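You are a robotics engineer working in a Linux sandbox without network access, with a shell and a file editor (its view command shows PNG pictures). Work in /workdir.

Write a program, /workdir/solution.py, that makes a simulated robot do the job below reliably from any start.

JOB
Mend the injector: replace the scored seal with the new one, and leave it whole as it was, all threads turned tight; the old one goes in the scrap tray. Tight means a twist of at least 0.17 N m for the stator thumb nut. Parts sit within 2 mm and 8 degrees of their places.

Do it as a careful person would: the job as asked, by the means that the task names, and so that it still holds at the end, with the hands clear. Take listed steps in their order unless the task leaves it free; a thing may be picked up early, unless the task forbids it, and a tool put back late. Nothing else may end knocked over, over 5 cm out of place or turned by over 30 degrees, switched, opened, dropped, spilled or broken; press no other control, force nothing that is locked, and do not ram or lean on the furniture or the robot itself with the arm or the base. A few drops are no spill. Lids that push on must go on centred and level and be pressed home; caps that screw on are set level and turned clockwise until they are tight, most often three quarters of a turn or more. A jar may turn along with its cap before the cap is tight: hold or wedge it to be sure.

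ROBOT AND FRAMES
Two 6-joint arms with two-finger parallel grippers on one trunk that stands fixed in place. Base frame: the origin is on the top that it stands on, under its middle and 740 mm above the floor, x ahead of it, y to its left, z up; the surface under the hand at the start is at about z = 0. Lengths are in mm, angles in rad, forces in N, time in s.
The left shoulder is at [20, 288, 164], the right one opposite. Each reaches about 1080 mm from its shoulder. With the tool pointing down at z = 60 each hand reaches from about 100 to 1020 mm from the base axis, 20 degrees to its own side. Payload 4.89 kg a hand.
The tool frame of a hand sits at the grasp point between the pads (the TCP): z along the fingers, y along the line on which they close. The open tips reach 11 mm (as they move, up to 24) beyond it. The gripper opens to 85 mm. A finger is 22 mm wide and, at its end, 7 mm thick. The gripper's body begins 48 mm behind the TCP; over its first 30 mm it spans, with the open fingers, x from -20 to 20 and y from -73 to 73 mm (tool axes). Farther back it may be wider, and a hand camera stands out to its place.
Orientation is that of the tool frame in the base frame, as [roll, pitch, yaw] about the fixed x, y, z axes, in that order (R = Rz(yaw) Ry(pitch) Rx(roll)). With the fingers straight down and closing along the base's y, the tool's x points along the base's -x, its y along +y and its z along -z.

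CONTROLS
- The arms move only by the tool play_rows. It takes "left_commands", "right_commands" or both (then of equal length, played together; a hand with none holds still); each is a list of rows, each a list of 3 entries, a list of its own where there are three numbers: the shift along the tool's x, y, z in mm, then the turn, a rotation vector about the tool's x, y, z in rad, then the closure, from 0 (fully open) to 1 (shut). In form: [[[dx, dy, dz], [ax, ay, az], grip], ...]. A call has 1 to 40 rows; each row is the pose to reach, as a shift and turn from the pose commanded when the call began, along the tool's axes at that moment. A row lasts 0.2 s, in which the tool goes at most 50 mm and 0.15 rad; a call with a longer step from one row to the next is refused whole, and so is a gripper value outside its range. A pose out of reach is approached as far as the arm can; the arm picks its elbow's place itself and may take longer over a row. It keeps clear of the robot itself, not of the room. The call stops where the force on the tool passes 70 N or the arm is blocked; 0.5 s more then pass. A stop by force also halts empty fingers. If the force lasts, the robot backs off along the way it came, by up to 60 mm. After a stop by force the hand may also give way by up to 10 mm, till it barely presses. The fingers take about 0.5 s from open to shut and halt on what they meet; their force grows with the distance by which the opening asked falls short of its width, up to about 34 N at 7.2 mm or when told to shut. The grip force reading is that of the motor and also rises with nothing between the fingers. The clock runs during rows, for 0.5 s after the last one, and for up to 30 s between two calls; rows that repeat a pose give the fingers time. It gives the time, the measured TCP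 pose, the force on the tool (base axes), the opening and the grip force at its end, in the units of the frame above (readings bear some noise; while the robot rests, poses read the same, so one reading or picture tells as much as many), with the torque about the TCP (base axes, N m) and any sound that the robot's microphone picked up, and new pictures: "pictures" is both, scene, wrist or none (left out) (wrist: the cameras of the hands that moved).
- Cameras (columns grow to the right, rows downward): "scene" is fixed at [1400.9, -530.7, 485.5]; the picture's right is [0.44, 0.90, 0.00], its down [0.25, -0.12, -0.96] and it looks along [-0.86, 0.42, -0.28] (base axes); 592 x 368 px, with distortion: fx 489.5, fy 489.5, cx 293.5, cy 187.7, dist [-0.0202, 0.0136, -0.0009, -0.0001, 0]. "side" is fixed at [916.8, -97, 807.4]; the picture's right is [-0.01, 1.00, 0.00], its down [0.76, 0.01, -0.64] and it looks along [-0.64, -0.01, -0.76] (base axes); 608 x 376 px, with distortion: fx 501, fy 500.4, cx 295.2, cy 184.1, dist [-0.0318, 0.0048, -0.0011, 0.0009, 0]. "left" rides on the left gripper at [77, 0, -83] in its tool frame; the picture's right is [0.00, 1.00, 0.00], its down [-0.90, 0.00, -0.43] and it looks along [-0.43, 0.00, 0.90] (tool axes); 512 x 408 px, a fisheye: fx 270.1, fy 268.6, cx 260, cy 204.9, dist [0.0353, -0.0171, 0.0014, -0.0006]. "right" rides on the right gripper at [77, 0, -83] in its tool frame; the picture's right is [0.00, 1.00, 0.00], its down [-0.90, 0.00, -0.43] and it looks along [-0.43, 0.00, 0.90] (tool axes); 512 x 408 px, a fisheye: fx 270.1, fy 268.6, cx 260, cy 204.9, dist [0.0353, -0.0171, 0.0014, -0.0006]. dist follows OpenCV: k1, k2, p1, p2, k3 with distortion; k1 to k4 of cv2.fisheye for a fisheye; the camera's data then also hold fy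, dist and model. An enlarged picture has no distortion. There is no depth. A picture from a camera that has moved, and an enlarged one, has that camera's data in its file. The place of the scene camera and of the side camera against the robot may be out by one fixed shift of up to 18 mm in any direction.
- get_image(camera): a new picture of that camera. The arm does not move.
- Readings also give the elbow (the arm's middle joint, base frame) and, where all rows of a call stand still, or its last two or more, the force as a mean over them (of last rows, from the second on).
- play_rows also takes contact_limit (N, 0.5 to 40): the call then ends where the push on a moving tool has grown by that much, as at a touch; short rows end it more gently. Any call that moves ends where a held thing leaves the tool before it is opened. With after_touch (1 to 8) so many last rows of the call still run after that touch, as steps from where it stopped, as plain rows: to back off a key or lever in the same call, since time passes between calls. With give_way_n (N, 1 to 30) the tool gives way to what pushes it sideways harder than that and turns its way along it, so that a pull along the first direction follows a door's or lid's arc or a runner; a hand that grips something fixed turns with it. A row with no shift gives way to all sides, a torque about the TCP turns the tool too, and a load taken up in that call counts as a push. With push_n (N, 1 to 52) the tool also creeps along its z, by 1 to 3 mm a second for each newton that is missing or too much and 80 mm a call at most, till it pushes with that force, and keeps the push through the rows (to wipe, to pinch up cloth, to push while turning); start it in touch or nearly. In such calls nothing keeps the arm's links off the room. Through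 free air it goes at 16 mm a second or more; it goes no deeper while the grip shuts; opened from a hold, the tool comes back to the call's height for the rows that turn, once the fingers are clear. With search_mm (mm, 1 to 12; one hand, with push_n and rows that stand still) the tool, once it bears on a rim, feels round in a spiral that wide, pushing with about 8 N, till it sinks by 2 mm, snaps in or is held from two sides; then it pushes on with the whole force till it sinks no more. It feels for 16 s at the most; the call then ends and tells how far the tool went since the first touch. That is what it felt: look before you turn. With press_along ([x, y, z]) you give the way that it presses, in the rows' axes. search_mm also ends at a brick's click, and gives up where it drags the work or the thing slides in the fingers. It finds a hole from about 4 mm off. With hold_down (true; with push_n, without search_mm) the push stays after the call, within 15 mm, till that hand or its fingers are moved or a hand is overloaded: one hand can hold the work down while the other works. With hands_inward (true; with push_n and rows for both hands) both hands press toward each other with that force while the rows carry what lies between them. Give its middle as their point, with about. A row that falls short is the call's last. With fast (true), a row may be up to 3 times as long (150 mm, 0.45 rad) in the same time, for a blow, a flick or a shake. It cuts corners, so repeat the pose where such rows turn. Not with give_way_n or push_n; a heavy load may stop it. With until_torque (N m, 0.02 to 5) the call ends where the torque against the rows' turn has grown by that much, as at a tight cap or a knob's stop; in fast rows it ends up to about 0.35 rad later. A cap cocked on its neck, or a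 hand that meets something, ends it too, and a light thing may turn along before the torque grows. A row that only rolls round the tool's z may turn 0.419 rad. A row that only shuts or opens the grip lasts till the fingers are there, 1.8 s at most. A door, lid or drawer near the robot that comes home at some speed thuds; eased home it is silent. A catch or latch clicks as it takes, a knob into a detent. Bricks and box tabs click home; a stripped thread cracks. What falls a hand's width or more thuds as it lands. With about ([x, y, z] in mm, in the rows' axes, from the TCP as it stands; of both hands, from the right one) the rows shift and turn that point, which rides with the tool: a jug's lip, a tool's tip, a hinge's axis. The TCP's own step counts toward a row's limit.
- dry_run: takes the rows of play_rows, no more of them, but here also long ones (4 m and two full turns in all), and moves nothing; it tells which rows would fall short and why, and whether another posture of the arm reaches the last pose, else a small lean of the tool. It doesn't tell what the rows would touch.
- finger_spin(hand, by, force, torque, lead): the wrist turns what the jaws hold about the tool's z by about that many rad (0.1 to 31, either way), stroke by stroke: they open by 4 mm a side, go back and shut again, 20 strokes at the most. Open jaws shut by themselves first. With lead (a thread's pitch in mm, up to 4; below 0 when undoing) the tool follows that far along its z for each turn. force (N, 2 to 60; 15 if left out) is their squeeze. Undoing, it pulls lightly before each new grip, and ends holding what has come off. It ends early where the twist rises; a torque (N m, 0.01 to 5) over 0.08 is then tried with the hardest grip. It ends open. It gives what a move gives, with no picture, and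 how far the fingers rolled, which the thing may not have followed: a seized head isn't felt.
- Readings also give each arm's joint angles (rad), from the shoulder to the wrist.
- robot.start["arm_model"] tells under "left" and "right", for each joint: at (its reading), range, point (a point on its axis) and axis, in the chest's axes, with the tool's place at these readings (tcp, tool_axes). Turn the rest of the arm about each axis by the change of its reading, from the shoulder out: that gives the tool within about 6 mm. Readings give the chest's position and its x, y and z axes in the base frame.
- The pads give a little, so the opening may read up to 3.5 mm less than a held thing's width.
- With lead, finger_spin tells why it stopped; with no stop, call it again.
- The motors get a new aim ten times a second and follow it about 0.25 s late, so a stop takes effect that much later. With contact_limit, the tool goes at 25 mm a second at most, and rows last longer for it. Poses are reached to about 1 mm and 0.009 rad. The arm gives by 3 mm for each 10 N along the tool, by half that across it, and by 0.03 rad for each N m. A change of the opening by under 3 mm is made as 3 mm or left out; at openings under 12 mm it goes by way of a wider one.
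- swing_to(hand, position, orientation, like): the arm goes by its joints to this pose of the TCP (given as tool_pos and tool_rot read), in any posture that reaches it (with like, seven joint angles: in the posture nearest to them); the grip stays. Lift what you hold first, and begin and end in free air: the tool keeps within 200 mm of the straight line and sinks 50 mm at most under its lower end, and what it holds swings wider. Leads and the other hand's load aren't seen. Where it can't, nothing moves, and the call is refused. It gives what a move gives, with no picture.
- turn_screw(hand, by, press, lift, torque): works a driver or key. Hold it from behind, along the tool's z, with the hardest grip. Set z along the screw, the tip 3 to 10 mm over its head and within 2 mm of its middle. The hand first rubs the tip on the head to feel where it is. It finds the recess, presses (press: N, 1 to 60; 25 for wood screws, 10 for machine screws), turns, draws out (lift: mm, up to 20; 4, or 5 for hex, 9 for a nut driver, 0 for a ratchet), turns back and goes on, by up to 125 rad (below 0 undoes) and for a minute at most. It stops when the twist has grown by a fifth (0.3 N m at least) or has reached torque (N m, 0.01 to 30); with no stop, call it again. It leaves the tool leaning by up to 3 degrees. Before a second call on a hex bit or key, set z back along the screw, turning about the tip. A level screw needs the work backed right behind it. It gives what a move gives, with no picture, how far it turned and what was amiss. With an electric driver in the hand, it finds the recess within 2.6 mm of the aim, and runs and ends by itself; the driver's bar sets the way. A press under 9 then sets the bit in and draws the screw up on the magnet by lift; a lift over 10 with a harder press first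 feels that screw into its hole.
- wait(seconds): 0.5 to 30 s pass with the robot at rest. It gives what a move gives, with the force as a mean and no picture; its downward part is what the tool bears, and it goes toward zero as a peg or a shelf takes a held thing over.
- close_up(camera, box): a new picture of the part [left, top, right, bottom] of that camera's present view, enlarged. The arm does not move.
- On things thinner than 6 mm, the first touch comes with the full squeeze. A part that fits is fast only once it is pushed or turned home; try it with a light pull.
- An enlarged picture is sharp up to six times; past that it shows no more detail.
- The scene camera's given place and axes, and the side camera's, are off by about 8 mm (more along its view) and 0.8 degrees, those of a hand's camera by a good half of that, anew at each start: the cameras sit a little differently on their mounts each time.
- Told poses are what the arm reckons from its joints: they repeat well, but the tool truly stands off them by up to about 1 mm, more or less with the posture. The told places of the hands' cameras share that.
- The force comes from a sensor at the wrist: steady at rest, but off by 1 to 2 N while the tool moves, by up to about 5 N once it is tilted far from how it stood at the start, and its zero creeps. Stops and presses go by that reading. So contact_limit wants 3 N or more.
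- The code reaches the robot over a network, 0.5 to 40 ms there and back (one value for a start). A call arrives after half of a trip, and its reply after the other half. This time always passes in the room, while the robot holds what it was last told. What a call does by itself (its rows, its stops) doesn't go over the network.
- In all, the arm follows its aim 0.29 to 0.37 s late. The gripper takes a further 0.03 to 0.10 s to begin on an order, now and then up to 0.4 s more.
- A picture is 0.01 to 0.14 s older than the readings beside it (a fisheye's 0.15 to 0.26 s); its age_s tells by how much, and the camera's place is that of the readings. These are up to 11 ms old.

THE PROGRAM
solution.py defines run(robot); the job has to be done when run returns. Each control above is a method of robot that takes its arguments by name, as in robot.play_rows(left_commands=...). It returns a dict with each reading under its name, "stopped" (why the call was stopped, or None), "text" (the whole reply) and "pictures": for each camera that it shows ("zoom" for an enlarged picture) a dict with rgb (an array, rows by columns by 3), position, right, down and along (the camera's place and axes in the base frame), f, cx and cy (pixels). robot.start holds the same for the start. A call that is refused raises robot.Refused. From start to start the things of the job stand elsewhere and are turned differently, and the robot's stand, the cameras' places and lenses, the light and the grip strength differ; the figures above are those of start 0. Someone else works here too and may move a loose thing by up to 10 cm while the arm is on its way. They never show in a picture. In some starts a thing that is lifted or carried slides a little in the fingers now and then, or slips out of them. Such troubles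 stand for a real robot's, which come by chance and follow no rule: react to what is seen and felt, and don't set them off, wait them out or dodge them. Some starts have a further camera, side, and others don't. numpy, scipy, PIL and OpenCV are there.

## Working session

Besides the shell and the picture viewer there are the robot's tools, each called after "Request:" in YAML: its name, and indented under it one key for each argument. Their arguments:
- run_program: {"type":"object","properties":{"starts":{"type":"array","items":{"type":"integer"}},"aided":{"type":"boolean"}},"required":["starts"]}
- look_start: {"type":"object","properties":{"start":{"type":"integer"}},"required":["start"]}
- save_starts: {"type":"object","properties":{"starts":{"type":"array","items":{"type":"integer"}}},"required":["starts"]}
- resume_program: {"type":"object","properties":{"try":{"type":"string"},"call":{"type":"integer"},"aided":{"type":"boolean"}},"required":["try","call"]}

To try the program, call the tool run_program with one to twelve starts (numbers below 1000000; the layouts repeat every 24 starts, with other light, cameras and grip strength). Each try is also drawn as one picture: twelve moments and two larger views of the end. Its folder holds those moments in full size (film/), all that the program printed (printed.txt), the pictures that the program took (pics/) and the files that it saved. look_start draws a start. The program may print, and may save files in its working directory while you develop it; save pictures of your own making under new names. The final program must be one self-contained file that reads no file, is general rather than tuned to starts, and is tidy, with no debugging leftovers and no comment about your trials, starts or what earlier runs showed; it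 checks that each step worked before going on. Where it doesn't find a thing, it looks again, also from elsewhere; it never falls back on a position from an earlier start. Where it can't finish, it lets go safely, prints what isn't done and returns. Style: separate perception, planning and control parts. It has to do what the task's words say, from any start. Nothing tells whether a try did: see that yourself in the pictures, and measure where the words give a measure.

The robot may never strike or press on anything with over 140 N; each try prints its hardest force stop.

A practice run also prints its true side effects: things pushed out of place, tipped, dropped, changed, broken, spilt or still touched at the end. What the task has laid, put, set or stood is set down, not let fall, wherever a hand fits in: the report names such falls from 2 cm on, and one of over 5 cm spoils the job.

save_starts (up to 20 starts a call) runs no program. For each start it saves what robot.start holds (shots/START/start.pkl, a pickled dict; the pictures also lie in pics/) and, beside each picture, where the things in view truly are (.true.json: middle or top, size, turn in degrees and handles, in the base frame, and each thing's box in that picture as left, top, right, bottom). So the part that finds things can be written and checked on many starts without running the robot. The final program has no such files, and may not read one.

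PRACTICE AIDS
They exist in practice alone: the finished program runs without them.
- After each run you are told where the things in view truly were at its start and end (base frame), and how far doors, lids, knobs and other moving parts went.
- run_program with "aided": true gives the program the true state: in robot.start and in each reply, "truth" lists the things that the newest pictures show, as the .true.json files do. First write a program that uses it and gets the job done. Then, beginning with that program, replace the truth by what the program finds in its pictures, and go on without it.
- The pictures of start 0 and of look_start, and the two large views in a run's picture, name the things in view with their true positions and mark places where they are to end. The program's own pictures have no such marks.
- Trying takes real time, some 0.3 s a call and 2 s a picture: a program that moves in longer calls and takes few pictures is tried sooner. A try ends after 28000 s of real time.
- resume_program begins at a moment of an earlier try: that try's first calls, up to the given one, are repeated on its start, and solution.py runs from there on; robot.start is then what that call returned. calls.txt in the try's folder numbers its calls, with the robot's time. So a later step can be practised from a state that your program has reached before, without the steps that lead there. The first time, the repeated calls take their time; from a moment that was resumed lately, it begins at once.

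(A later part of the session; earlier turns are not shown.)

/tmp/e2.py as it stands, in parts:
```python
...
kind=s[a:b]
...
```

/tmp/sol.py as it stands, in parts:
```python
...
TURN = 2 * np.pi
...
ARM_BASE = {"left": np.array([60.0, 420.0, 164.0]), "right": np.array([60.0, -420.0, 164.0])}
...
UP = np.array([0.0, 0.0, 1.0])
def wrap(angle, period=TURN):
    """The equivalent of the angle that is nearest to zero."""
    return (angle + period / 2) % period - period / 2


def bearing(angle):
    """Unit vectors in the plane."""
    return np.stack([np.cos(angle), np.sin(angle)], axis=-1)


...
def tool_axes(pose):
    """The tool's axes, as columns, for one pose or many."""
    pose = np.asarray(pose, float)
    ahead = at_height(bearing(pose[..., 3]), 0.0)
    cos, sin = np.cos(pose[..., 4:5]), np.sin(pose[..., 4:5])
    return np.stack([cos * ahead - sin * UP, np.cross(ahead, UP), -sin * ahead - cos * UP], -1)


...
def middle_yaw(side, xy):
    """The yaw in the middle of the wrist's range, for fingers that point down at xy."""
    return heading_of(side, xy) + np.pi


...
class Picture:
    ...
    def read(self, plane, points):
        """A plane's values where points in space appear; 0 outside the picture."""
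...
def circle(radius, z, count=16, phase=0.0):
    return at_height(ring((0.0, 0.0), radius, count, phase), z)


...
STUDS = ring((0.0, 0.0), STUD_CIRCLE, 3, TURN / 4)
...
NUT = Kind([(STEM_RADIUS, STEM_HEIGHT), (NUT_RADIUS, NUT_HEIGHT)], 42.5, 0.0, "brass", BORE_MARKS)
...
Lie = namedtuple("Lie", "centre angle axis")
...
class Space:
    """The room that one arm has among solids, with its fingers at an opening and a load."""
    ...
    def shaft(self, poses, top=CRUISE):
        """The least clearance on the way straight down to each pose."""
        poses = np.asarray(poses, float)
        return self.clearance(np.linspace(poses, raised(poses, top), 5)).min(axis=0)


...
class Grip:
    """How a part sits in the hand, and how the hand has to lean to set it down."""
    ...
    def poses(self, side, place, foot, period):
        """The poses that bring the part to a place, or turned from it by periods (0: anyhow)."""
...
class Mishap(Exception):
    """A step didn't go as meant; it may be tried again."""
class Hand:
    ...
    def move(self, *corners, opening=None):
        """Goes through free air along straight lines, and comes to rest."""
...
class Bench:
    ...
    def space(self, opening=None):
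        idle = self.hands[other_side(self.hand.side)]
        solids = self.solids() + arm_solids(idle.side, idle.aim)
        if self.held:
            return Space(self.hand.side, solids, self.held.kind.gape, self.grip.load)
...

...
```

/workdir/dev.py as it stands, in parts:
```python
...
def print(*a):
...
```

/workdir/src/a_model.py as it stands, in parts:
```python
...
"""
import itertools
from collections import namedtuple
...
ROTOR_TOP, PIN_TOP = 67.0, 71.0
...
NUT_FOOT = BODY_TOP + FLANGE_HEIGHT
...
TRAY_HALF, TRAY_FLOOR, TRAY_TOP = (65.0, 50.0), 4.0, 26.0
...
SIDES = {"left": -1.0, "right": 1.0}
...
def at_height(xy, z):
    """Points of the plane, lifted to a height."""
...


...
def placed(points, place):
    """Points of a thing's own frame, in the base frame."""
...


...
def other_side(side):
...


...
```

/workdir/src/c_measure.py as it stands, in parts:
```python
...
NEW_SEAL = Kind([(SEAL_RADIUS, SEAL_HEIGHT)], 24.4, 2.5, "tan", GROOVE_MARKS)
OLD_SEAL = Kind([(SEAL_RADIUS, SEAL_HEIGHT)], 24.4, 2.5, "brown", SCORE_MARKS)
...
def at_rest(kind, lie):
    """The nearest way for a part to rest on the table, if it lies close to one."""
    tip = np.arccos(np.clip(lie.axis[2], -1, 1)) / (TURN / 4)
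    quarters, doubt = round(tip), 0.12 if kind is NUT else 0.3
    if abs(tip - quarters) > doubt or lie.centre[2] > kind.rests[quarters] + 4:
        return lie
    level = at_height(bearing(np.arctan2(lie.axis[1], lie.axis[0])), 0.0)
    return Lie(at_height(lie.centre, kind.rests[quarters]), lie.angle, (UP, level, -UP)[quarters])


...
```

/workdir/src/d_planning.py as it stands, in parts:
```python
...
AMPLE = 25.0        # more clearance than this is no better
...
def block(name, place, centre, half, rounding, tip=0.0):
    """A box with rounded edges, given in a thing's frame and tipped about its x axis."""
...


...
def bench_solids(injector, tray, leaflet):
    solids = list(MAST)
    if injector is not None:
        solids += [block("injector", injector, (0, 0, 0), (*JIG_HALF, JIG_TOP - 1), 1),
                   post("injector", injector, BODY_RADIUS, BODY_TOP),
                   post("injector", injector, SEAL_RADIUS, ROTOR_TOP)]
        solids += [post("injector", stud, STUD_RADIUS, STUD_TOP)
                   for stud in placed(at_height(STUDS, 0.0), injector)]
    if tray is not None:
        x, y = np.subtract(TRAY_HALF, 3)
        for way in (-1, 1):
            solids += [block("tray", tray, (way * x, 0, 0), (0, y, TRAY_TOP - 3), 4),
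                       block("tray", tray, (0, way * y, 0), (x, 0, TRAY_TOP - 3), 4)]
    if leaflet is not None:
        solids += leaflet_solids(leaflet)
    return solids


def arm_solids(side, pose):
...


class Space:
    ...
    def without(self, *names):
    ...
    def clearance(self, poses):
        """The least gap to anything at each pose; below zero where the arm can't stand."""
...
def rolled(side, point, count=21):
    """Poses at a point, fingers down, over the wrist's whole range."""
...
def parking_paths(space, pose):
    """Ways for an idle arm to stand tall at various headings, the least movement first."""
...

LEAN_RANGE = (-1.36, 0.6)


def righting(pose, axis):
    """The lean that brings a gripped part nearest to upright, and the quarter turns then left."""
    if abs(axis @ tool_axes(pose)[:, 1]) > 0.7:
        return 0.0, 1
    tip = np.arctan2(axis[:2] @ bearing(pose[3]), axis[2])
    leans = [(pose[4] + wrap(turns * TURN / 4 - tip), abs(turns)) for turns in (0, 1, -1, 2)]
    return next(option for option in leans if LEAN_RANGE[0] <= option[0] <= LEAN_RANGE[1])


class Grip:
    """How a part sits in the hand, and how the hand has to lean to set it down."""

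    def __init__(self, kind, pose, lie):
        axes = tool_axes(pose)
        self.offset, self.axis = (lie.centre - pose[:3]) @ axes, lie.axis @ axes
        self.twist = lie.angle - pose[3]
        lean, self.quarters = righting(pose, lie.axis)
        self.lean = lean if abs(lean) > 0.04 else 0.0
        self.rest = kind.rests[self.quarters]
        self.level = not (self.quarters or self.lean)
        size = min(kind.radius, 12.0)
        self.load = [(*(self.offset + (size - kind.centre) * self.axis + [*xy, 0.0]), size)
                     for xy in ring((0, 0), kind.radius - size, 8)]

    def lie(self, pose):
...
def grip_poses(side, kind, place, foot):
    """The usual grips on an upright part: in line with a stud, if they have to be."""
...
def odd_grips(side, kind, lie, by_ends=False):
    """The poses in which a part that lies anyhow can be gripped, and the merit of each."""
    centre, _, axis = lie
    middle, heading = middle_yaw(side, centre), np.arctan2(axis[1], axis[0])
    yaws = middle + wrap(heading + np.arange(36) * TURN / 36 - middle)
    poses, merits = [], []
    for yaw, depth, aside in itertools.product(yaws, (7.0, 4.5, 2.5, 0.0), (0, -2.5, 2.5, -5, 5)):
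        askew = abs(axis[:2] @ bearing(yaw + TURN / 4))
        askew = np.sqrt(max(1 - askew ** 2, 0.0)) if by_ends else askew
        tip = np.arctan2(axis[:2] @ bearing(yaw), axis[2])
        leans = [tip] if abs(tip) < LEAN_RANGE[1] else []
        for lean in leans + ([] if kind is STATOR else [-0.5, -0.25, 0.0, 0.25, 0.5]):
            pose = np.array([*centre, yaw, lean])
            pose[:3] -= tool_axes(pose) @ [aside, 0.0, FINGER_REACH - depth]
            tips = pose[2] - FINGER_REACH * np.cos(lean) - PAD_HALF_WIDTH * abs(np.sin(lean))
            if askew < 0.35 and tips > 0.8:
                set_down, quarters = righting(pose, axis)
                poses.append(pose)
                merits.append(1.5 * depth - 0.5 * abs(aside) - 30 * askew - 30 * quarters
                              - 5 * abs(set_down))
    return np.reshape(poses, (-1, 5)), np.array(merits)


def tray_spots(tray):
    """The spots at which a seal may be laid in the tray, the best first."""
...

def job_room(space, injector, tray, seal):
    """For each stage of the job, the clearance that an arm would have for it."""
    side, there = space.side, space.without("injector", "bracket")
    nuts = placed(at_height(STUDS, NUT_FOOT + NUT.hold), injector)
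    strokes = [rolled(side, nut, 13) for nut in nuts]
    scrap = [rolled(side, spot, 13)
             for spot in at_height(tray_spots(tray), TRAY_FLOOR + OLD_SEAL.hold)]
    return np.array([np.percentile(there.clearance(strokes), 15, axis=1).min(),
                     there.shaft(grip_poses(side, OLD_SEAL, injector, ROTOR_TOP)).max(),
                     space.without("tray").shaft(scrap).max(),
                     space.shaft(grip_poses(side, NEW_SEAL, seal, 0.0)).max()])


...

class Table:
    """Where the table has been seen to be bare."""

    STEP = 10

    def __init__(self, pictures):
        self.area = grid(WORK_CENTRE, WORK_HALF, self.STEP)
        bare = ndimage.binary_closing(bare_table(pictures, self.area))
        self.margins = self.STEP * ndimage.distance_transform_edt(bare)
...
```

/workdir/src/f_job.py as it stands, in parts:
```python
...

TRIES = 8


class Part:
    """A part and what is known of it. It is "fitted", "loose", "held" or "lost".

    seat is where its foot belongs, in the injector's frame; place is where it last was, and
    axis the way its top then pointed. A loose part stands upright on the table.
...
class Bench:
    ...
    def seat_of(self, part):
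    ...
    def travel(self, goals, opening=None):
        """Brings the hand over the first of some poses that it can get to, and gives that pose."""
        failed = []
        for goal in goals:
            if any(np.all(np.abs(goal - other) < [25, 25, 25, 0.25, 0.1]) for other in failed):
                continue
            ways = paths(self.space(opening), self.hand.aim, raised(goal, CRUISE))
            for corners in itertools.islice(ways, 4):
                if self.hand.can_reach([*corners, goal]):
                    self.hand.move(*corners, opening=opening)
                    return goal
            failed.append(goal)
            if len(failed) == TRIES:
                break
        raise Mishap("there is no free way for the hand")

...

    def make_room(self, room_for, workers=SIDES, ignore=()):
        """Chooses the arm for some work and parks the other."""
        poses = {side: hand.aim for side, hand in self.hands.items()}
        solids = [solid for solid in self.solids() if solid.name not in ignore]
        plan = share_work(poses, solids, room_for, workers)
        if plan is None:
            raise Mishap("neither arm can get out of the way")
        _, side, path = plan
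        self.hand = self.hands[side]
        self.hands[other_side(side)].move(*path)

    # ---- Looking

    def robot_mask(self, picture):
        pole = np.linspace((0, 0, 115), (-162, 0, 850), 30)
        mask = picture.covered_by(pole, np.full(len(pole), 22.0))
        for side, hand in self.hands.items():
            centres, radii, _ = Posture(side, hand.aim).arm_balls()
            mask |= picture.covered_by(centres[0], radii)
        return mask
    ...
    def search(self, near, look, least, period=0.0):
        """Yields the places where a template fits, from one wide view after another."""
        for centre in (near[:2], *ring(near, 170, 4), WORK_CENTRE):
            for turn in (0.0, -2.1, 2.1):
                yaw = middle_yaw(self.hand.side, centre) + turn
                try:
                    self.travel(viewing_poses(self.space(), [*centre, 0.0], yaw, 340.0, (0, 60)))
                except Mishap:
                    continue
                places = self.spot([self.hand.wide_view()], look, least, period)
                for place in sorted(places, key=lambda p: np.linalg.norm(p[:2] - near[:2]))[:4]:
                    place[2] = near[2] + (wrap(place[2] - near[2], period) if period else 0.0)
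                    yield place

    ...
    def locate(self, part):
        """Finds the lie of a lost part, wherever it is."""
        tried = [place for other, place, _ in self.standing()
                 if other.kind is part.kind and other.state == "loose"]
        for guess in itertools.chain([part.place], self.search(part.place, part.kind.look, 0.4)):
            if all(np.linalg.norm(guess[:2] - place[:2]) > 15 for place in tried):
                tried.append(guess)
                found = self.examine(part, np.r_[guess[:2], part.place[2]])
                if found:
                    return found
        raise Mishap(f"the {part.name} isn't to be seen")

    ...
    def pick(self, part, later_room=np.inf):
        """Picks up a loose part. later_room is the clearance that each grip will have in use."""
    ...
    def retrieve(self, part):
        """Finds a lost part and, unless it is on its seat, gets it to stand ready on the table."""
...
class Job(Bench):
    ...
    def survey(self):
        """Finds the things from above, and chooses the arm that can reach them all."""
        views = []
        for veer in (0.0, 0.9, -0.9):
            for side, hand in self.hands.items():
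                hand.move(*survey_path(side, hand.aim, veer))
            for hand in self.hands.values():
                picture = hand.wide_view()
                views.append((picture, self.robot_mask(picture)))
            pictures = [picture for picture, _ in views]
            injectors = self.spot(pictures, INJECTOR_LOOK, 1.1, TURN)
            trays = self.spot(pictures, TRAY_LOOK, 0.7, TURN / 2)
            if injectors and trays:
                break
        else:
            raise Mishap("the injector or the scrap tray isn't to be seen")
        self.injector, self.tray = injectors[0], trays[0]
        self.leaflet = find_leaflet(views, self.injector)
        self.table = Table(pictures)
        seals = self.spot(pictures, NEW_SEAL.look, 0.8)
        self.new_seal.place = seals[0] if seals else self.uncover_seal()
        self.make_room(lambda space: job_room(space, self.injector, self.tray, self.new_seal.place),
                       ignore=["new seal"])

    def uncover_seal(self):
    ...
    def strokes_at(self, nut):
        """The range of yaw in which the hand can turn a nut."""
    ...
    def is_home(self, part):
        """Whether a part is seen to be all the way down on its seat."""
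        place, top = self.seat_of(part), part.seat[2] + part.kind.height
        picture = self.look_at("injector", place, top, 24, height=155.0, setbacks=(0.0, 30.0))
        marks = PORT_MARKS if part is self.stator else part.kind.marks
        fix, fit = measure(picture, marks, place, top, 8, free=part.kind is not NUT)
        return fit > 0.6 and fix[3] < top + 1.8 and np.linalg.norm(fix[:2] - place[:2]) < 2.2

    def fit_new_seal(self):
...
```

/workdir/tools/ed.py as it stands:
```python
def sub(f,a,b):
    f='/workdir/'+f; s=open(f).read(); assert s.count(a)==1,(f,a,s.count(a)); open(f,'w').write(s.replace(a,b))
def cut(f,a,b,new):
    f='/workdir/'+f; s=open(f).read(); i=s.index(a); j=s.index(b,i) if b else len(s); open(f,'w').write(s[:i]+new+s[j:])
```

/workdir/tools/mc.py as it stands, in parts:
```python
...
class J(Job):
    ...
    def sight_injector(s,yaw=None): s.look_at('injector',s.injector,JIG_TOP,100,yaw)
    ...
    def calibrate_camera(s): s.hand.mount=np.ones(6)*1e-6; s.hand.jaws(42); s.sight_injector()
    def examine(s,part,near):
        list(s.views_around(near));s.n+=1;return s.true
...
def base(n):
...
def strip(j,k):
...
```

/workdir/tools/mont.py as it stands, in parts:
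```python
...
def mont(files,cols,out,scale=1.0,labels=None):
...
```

```bash
cd /workdir && cat > /tmp/v.py <<'EOF'
import sys;sys.path.insert(0,'tools')
from mc import *
ims=[]
for n in (45,43,26,30):
    j=base(n); im=cv2.applyColorMap(np.clip(j.table.margins*2.5,0,255).astype(np.uint8),2); im=cv2.resize(im,None,fx=3,fy=3,interpolation=0)
    px=lambda p:tuple((3*((np.array(p[:2])-j.table.area[0,0])/10+.5)).astype(int))
    for b in [*ARM_BASE.values(),(0,0)]: cv2.circle(im,px(b),12,(255,255,255),1)
    cv2.circle(im,px(j.injector),12,(0,0,0),2); cv2.circle(im,px(ARM_BASE[j.hand.side]),6,(255,255,255),-1);ims.append(im)
    if n==45:
        pose=np.array([393,-118,25,middle_yaw('left',[393,-118]),0.25]);g=Grip(NUT,pose,Lie(np.array([393,-118,6.]),0,-UP));print(g.lean,g.quarters)
        sp=Space('left',j.space().solids,34,g.load)
        for lean in (-1.07,-1.2,-1.32):
          g.lean=lean
          for spot in([390,0],[400,100],[300,-260]): print(lean,spot,sp.shaft(g.poses('left',spot,0,0)).round())
mont(ims,4,'/tmp/m.png',1)
EOF
python3 /tmp/v.py
```

```text
-1.3207963267948966 1
-1.07 [390, 0] [-17. -11.   8. -22. -39. -29.  10.  14. -14. -54. -54. -53. -55. -20.  -1.   9.  14.  14.  14.   5.  -8.]
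-1.07 [400, 100] [ -7.  -2.  -0.   7. -23. -18.  14.  10. -39. -54. -41.  14.  14.  14.  14.  14.  14.  14.  14.  13.  -7.]
-1.07 [300, -260] [ -15.   -2.  -68. -101. -101.  -74. -100. -100. -100. -100. -100. -100. -100. -100.  -52.  -46.   -9.    4.   -8.  -42.  -42.]
-1.2 [390, 0] [-46. -43. -25. -21. -42. -36.   1.   1. -34. -53. -55. -55. -52. -24.  -8.   1.   1.   1.   1. -35. -46.]
-1.2 [400, 100] [-45. -35. -14.  -5. -42. -28.   1.  -9. -50. -52. -44.   1.   1.   1.   1.   1.   1.   1.   1. -27. -45.]
-1.2 [300, -260] [ -46.  -41.  -66. -101. -105.  -86. -100. -100. -100. -100. -100. -100. -100. -100.  -55.  -51.  -33.   -3.  -23.  -41.  -46.]
-1.32 [390, 0] [ -81.  -76.  -55. -100.  -42.  -34.  -11.  -11.  -53.  -56.  -56.  -53.  -51.  -29.  -15.  -11.  -11. -100.  -40.  -74.  -80.]
-1.32 [400, 100] [ -80.  -74.  -43. -100.  -44.  -41.  -11.  -26.  -53.  -55.  -45.  -11.  -11.  -11.  -11.  -11.  -11.  -11. -100.  -67.  -80.]
-1.32 [300, -260] [ -81.  -78.  -67. -100. -103.  -93. -100. -100. -100. -100. -100. -100. -100. -100.  -54.  -52.  -53. -100.  -66.  -78.  -81.]
```

View /tmp/m.png

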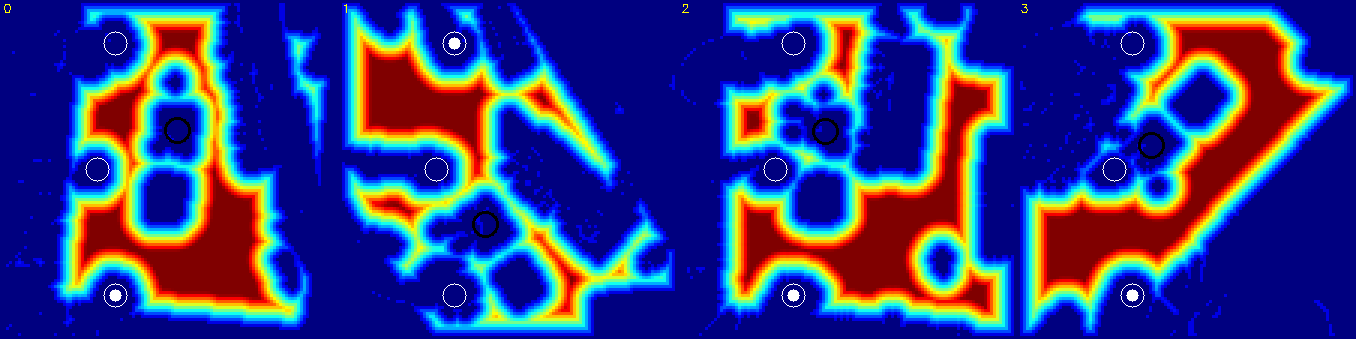

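```bash
cd /workdir && cat > /tmp/e9.py <<'EOF'
import sys,re; sys.path.insert(0,'tools')
from ed import *
f='src/d_planning.py'
cut(f,'LEAN_RANGE = ','class Grip:','''EASY_LEAN = 0.6     # a hand that leans more comes low over the table


def righting(kind, pose, axis):
    """The lean that brings a gripped part nearest to upright, and the quarter turns then left."""
    if abs(axis @ tool_axes(pose)[:, 1]) < 0.7:
        tip = np.arctan2(axis[:2] @ bearing(pose[3]), axis[2])
        for turns in (0, 1, -1, 2):
            lean = pose[4] + wrap(turns * TURN / 4 - tip)
            if -1.09 - kind.rests[abs(turns)] / 100 <= lean <= EASY_LEAN:
                return lean, abs(turns)
    return 0.0, 1


''')
sub(f,'righting(pose, lie.axis)','righting(kind, pose, lie.axis)')
sub(f,'righting(pose, axis)','righting(kind, pose, axis)')
sub(f,'- 5 * abs(set_down))','- 5 * abs(set_down) - 40 * max(-1.1 - set_down, 0))')
s=open(f).read(); open(f,'w').write(s.replace('LEAN_RANGE[1]','EASY_LEAN'))
EOF
python3 /tmp/e9.py; time tools/mc2 seal,drop,nut 4; cat /tmp/mc_?.txt | sed 's/there is no free way f/NW/; s/  */ /g'
```

```text
38 left seal [ 144. -302. 4.] [0. 0. 1.] 1 NW close_on<seize<retrieve 1s
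[(('drop', 'looks'), 108), (('drop', 'ok'), 48), (('nut', 'looks'), 82), (('nut', 'ok'), 48), (('seal', 'bad'), 1), (('seal', 'looks'), 66), (('seal', 'ok'), 47)]
35 right drop [ 60. 289. 6.] [-0. -0. -1.] 1 NW close_on<seize<retrieve 1s
[(('drop', 'bad'), 1), (('drop', 'looks'), 103), (('drop', 'ok'), 47), (('nut', 'looks'), 80), (('nut', 'ok'), 48), (('seal', 'looks'), 72), (('seal', 'ok'), 48)]
real	6m7.223s
user	10m2.122s
sys	1m16.849s
```

```bash
cd /workdir; (time tools/mc2 seal,seal,seal,stator,flip 3) 2>&1 | grep real; cat /tmp/mc_?.txt | sed 's/there is no free way f/NW/; s/  */ /g'
```

```text
real	5m22.874s
36 left stator [-10. 245. 30.] [0. 0. 1.] 1 NW close_on<seize<retrieve 1s
38 left seal [ 144. -302. 4.] [0. 0. 1.] 1 NW close_on<seize<retrieve 1s
[(('flip', 'looks'), 108), (('flip', 'ok'), 36), (('seal', 'bad'), 1), (('seal', 'looks'), 143), (('seal', 'ok'), 107), (('stator', 'bad'), 1), (('stator', 'looks'), 35), (('stator', 'ok'), 35)]
37 right seal [ 85. 205. 4.] [0. 0. 1.] 1 NW close_on<seize<retrieve 1s
41 right stator [ 194. -332. 30.] [0. 0. 1.] 1 NW close_on<seize<retrieve 1s
45 left stator [ 104. -197. 30.] [0. 0. 1.] 1 NW close_on<seize<retrieve 1s
[(('flip', 'looks'), 109), (('flip', 'ok'), 36), (('seal', 'bad'), 1), (('seal', 'looks'), 156), (('seal', 'ok'), 107), (('stator', 'bad'), 2), (('stator', 'looks'), 37), (('stator', 'ok'), 34)]
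```

```bash
cd /workdir && cat > /tmp/e10.py <<'EOF'
import sys,re; sys.path.insert(0,'tools')
from ed import *
sub('src/c_measure.py','kind.rests[quarters] + 4','kind.rests[quarters] + 3')
f='src/d_planning.py'
sub(f,'''        x, y = np.subtract(TRAY_HALF, 3)
''','''        x, y = np.subtract(TRAY_HALF, 3)
        solids.append(block("tray", tray, (0, 0, 0), (x, y, TRAY_FLOOR - 1), 1.5))
''')
cut(f,'def job_room','class Table','''def job_room(space, injector, tray, loose):
    """For each stage of the job, the clearance that an arm would have for it.

    loose holds the kind and the place of each part that is to be picked off the table.
    """
    side, there = space.side, space.without("injector", "bracket")
    nuts = placed(at_height(STUDS, NUT_FOOT + NUT.hold), injector)
    strokes = [rolled(side, nut, 13) for nut in nuts]
    scrap = [rolled(side, spot, 13)
             for spot in at_height(tray_spots(tray), TRAY_FLOOR + OLD_SEAL.hold)]
    return np.array([np.percentile(there.clearance(strokes), 15, axis=1).min(),
                     there.shaft(grip_poses(side, OLD_SEAL, injector, ROTOR_TOP)).max(),
                     space.without("tray").shaft(scrap).max(),
                     *(space.shaft(grip_poses(side, *part, 0.0)).max() for part in loose)])


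def share_work(poses, solids, room_for, workers=SIDES):
    """Which arm works and how the other gets out of its way: (side, parking path), or None.

    room_for tells from a Space the clearances that the work needs.
    """
    options = []
    for side in workers:
        idle = other_side(side)
        for path in parking_paths(Space(idle, solids + arm_solids(side, poses[side])), poses[idle]):
            rooms = room_for(Space(side, solids + arm_solids(idle, path[-1]), NEW_SEAL.gape))
            rooms = np.minimum(rooms, 2 * AMPLE)
            merit = min(rooms.min(), AMPLE) + 0.3 * rooms.mean() - 0.1 * len(path)
            options.append((merit - 100 * np.sum(rooms < 0), side, path))
    return max(options, key=lambda option: option[0])[1:] if options else None


''')
f='src/f_job.py'
cut(f,'    def make_room','    # ---- Looking','''    def make_room(self, room_for, workers=SIDES):
        """Chooses the arm for some work and parks the other."""
        poses = {side: hand.aim for side, hand in self.hands.items()}
        solids = bench_solids(self.injector, self.tray, self.leaflet)
        plan = share_work(poses, solids, room_for, workers)
        if plan is None:
            raise NoRoom("the other arm can't get out of the way")
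        side, path = plan
        self.hand = self.hands[side]
        self.hands[other_side(side)].move(*path)

    def make_way(self, kind, place):
        """Parks the idle arm anew if it stands too close to a part that has strayed."""
        side, idle = self.hand.side, self.hands[other_side(self.hand.side)]
        over = rolled(side, at_height(place, kind.hold), 9)
        if np.median(Space(side, arm_solids(idle.side, idle.aim), kind.gape).shaft(over)) < 10:
            loose = [(part.kind, part.place) for part in self.parts if part.state == "loose"]
            loose.append((kind, place))
            self.make_room(lambda space: job_room(space, self.injector, self.tray, loose), [side])

''')
sub(f,'raise Mishap("there is no free way for the hand")','raise NoRoom("there is no free way for the hand")')
sub(f,'''                except Mishap:
                    continue''','''                except NoRoom:
                    continue''')
sub(f,'''TRIES = 8

''','''TRIES = 8


class NoRoom(Mishap):
    """The hand can't get where it is wanted; nothing has moved."""

''')
cut(f,'''            if all(np.linalg.norm(guess[:2] - place[:2]) > 15''','''        raise Mishap(f"the {part.name} isn't to be seen")''','''            if any(np.linalg.norm(guess[:2] - place[:2]) < 15 for place in tried):
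                continue
            tried.append(guess)
            with contextlib.suppress(NoRoom):
                self.make_way(part.kind, guess)
                lie = self.examine(part, guess)
                if lie:
                    return lie
''')
sub('src/a_model.py','import itertools','import contextlib\nimport itertools')
sub(f,'''        self.make_room(lambda space: job_room(space, self.injector, self.tray, self.new_seal.place),
                       ignore=["new seal"])
''','''        loose = [(NEW_SEAL, self.new_seal.place)]
        self.make_room(lambda space: job_room(space, self.injector, self.tray, loose))
''')
sub(f,'''        return fit > 0.6 and fix[3] < top + 1.8 and np.linalg.norm(fix[:2] - place[:2]) < 2.2
''','''        seen, due = np.linalg.norm([fix[:2], place[:2]] - picture.position[:2], axis=1)
        return fit > 0.6 and fix[3] < top + 1.8 and seen < due + 1.8
''')
sub(f,'''"""Whether a part is seen to be all the way down on its seat."""''','''"""Whether a part is down on its seat; one that stands proud looks larger and farther off."""''')
EOF
python3 /tmp/e10.py; python3 tools/lint.py
cat > /tmp/v.py <<'EOF'
import sys;sys.path.insert(0,'tools')
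from mc import *
for n,k,c,ax in [(45,0,[85,-229,12],[1,0,0]),(45,0,[85,-229,12],[0,1,0]),(45,3,[104,-197,30],UP),(38,5,[144,-302,4.5],UP),(35,0,[60,289,6],-UP)]:
    j=base(n);strip(j,5 if k else 0);j.n=0;p=j.parts[k];p.state='lost';p.place=j.seat_of(p) if p.place is None else p.place
    j.true=Lie(np.array(c,float),1.0,np.array(ax,float));p.place=np.r_[c[:2],0.]
    try: j.retrieve(p);j.pick(p);j.sight_injector();[j.strokes_at(x) for x in j.nuts];print(n,'ok',j.n)
    except Mishap as e: print(n,e,j.n)
EOF
python3 /tmp/v.py; sed -i 's/^    def examine(s,part,near):/&\n        if np.linalg.norm(near[:2]-s.true.centre[:2])>45: return None/' tools/mc.py
```

```text
unused globals []
unused members []
unknown members {'STEP'}
long 1860         """Whether a part is down on its seat; one that stands proud looks larger and farther off."""
45 ok 2
45 ok 2
45 ok 1
38 ok 1
35 ok 3
```

```bash
cd /workdir && wc -l src/* && cat tools/build.sh && cat tools/faults.py
```

```text
  194 src/a_model.py
  234 src/b_perception.py
  282 src/c_measure.py
  399 src/d_planning.py
  190 src/e_control.py
  675 src/f_job.py
 1974 total
#!/bin/bash
# tools/build.sh [extra.py]: concatenates src into solution.py
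cd /workdir; cat src/*.py $1 > solution.py; python3 -c "import ast;ast.parse(open('solution.py').read())"; wc -l solution.py
"usage: faults.py '{start:[names]}' -> builds solution.py with dev.py and the fault table"
import sys,os,pickle;sys.path.insert(0,'/workdir/tools')
from ld import *
F=dict(nutlift=lambda n,z,*a:('withdraw<remove_nut',n,z,*a),nutdown=lambda n,z,*a:('lower<set_aside<remove_nut',n,z,*a),
 nutpick=lambda n,z,*a:('withdraw<pick<fit_nut',n,z,*a),nutmate=lambda n,z,*a:('mate<fit_nut',n,z,*a),nutway=lambda n:('travel<lower<set_aside<remove_nut',n,0),
 stlift=lambda z,*a:('pull_off<remove_stator',1,z,*a),stdown=lambda z,*a:('lower<set_aside<remove_stator',1,z,*a),stmate=lambda z,*a:('mate<fit_stator',1,z,*a),
 oldlift=lambda z,*a:('pull_off<scrap',1,z,*a),olddown=lambda z,*a:('lower<scrap',1,z,*a),oldway=lambda:('travel<sight_tray<scrap',1,0),
 newpick=lambda z,*a:('withdraw<pick<fit_new',1,z,*a),newmate=lambda z,*a:('mate<fit_new',1,z,*a),newway=lambda:('sight_injector<fit_new',1,0))
T=[]
for s,fs in eval(sys.argv[1] if len(sys.argv)>1 else '{}',F).items():
    r=survey(s)[3] if s>=24 else pickle.load(open(f'/workdir/shots/{s}/start.pkl','rb'))
    T.append((list(r['left_tool_pos'])+list(r['right_tool_pos']),fs))
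os.system('/workdir/tools/build.sh dev.py');open('/workdir/solution.py','a').write('_FAULTS = %r\n'%T)
```

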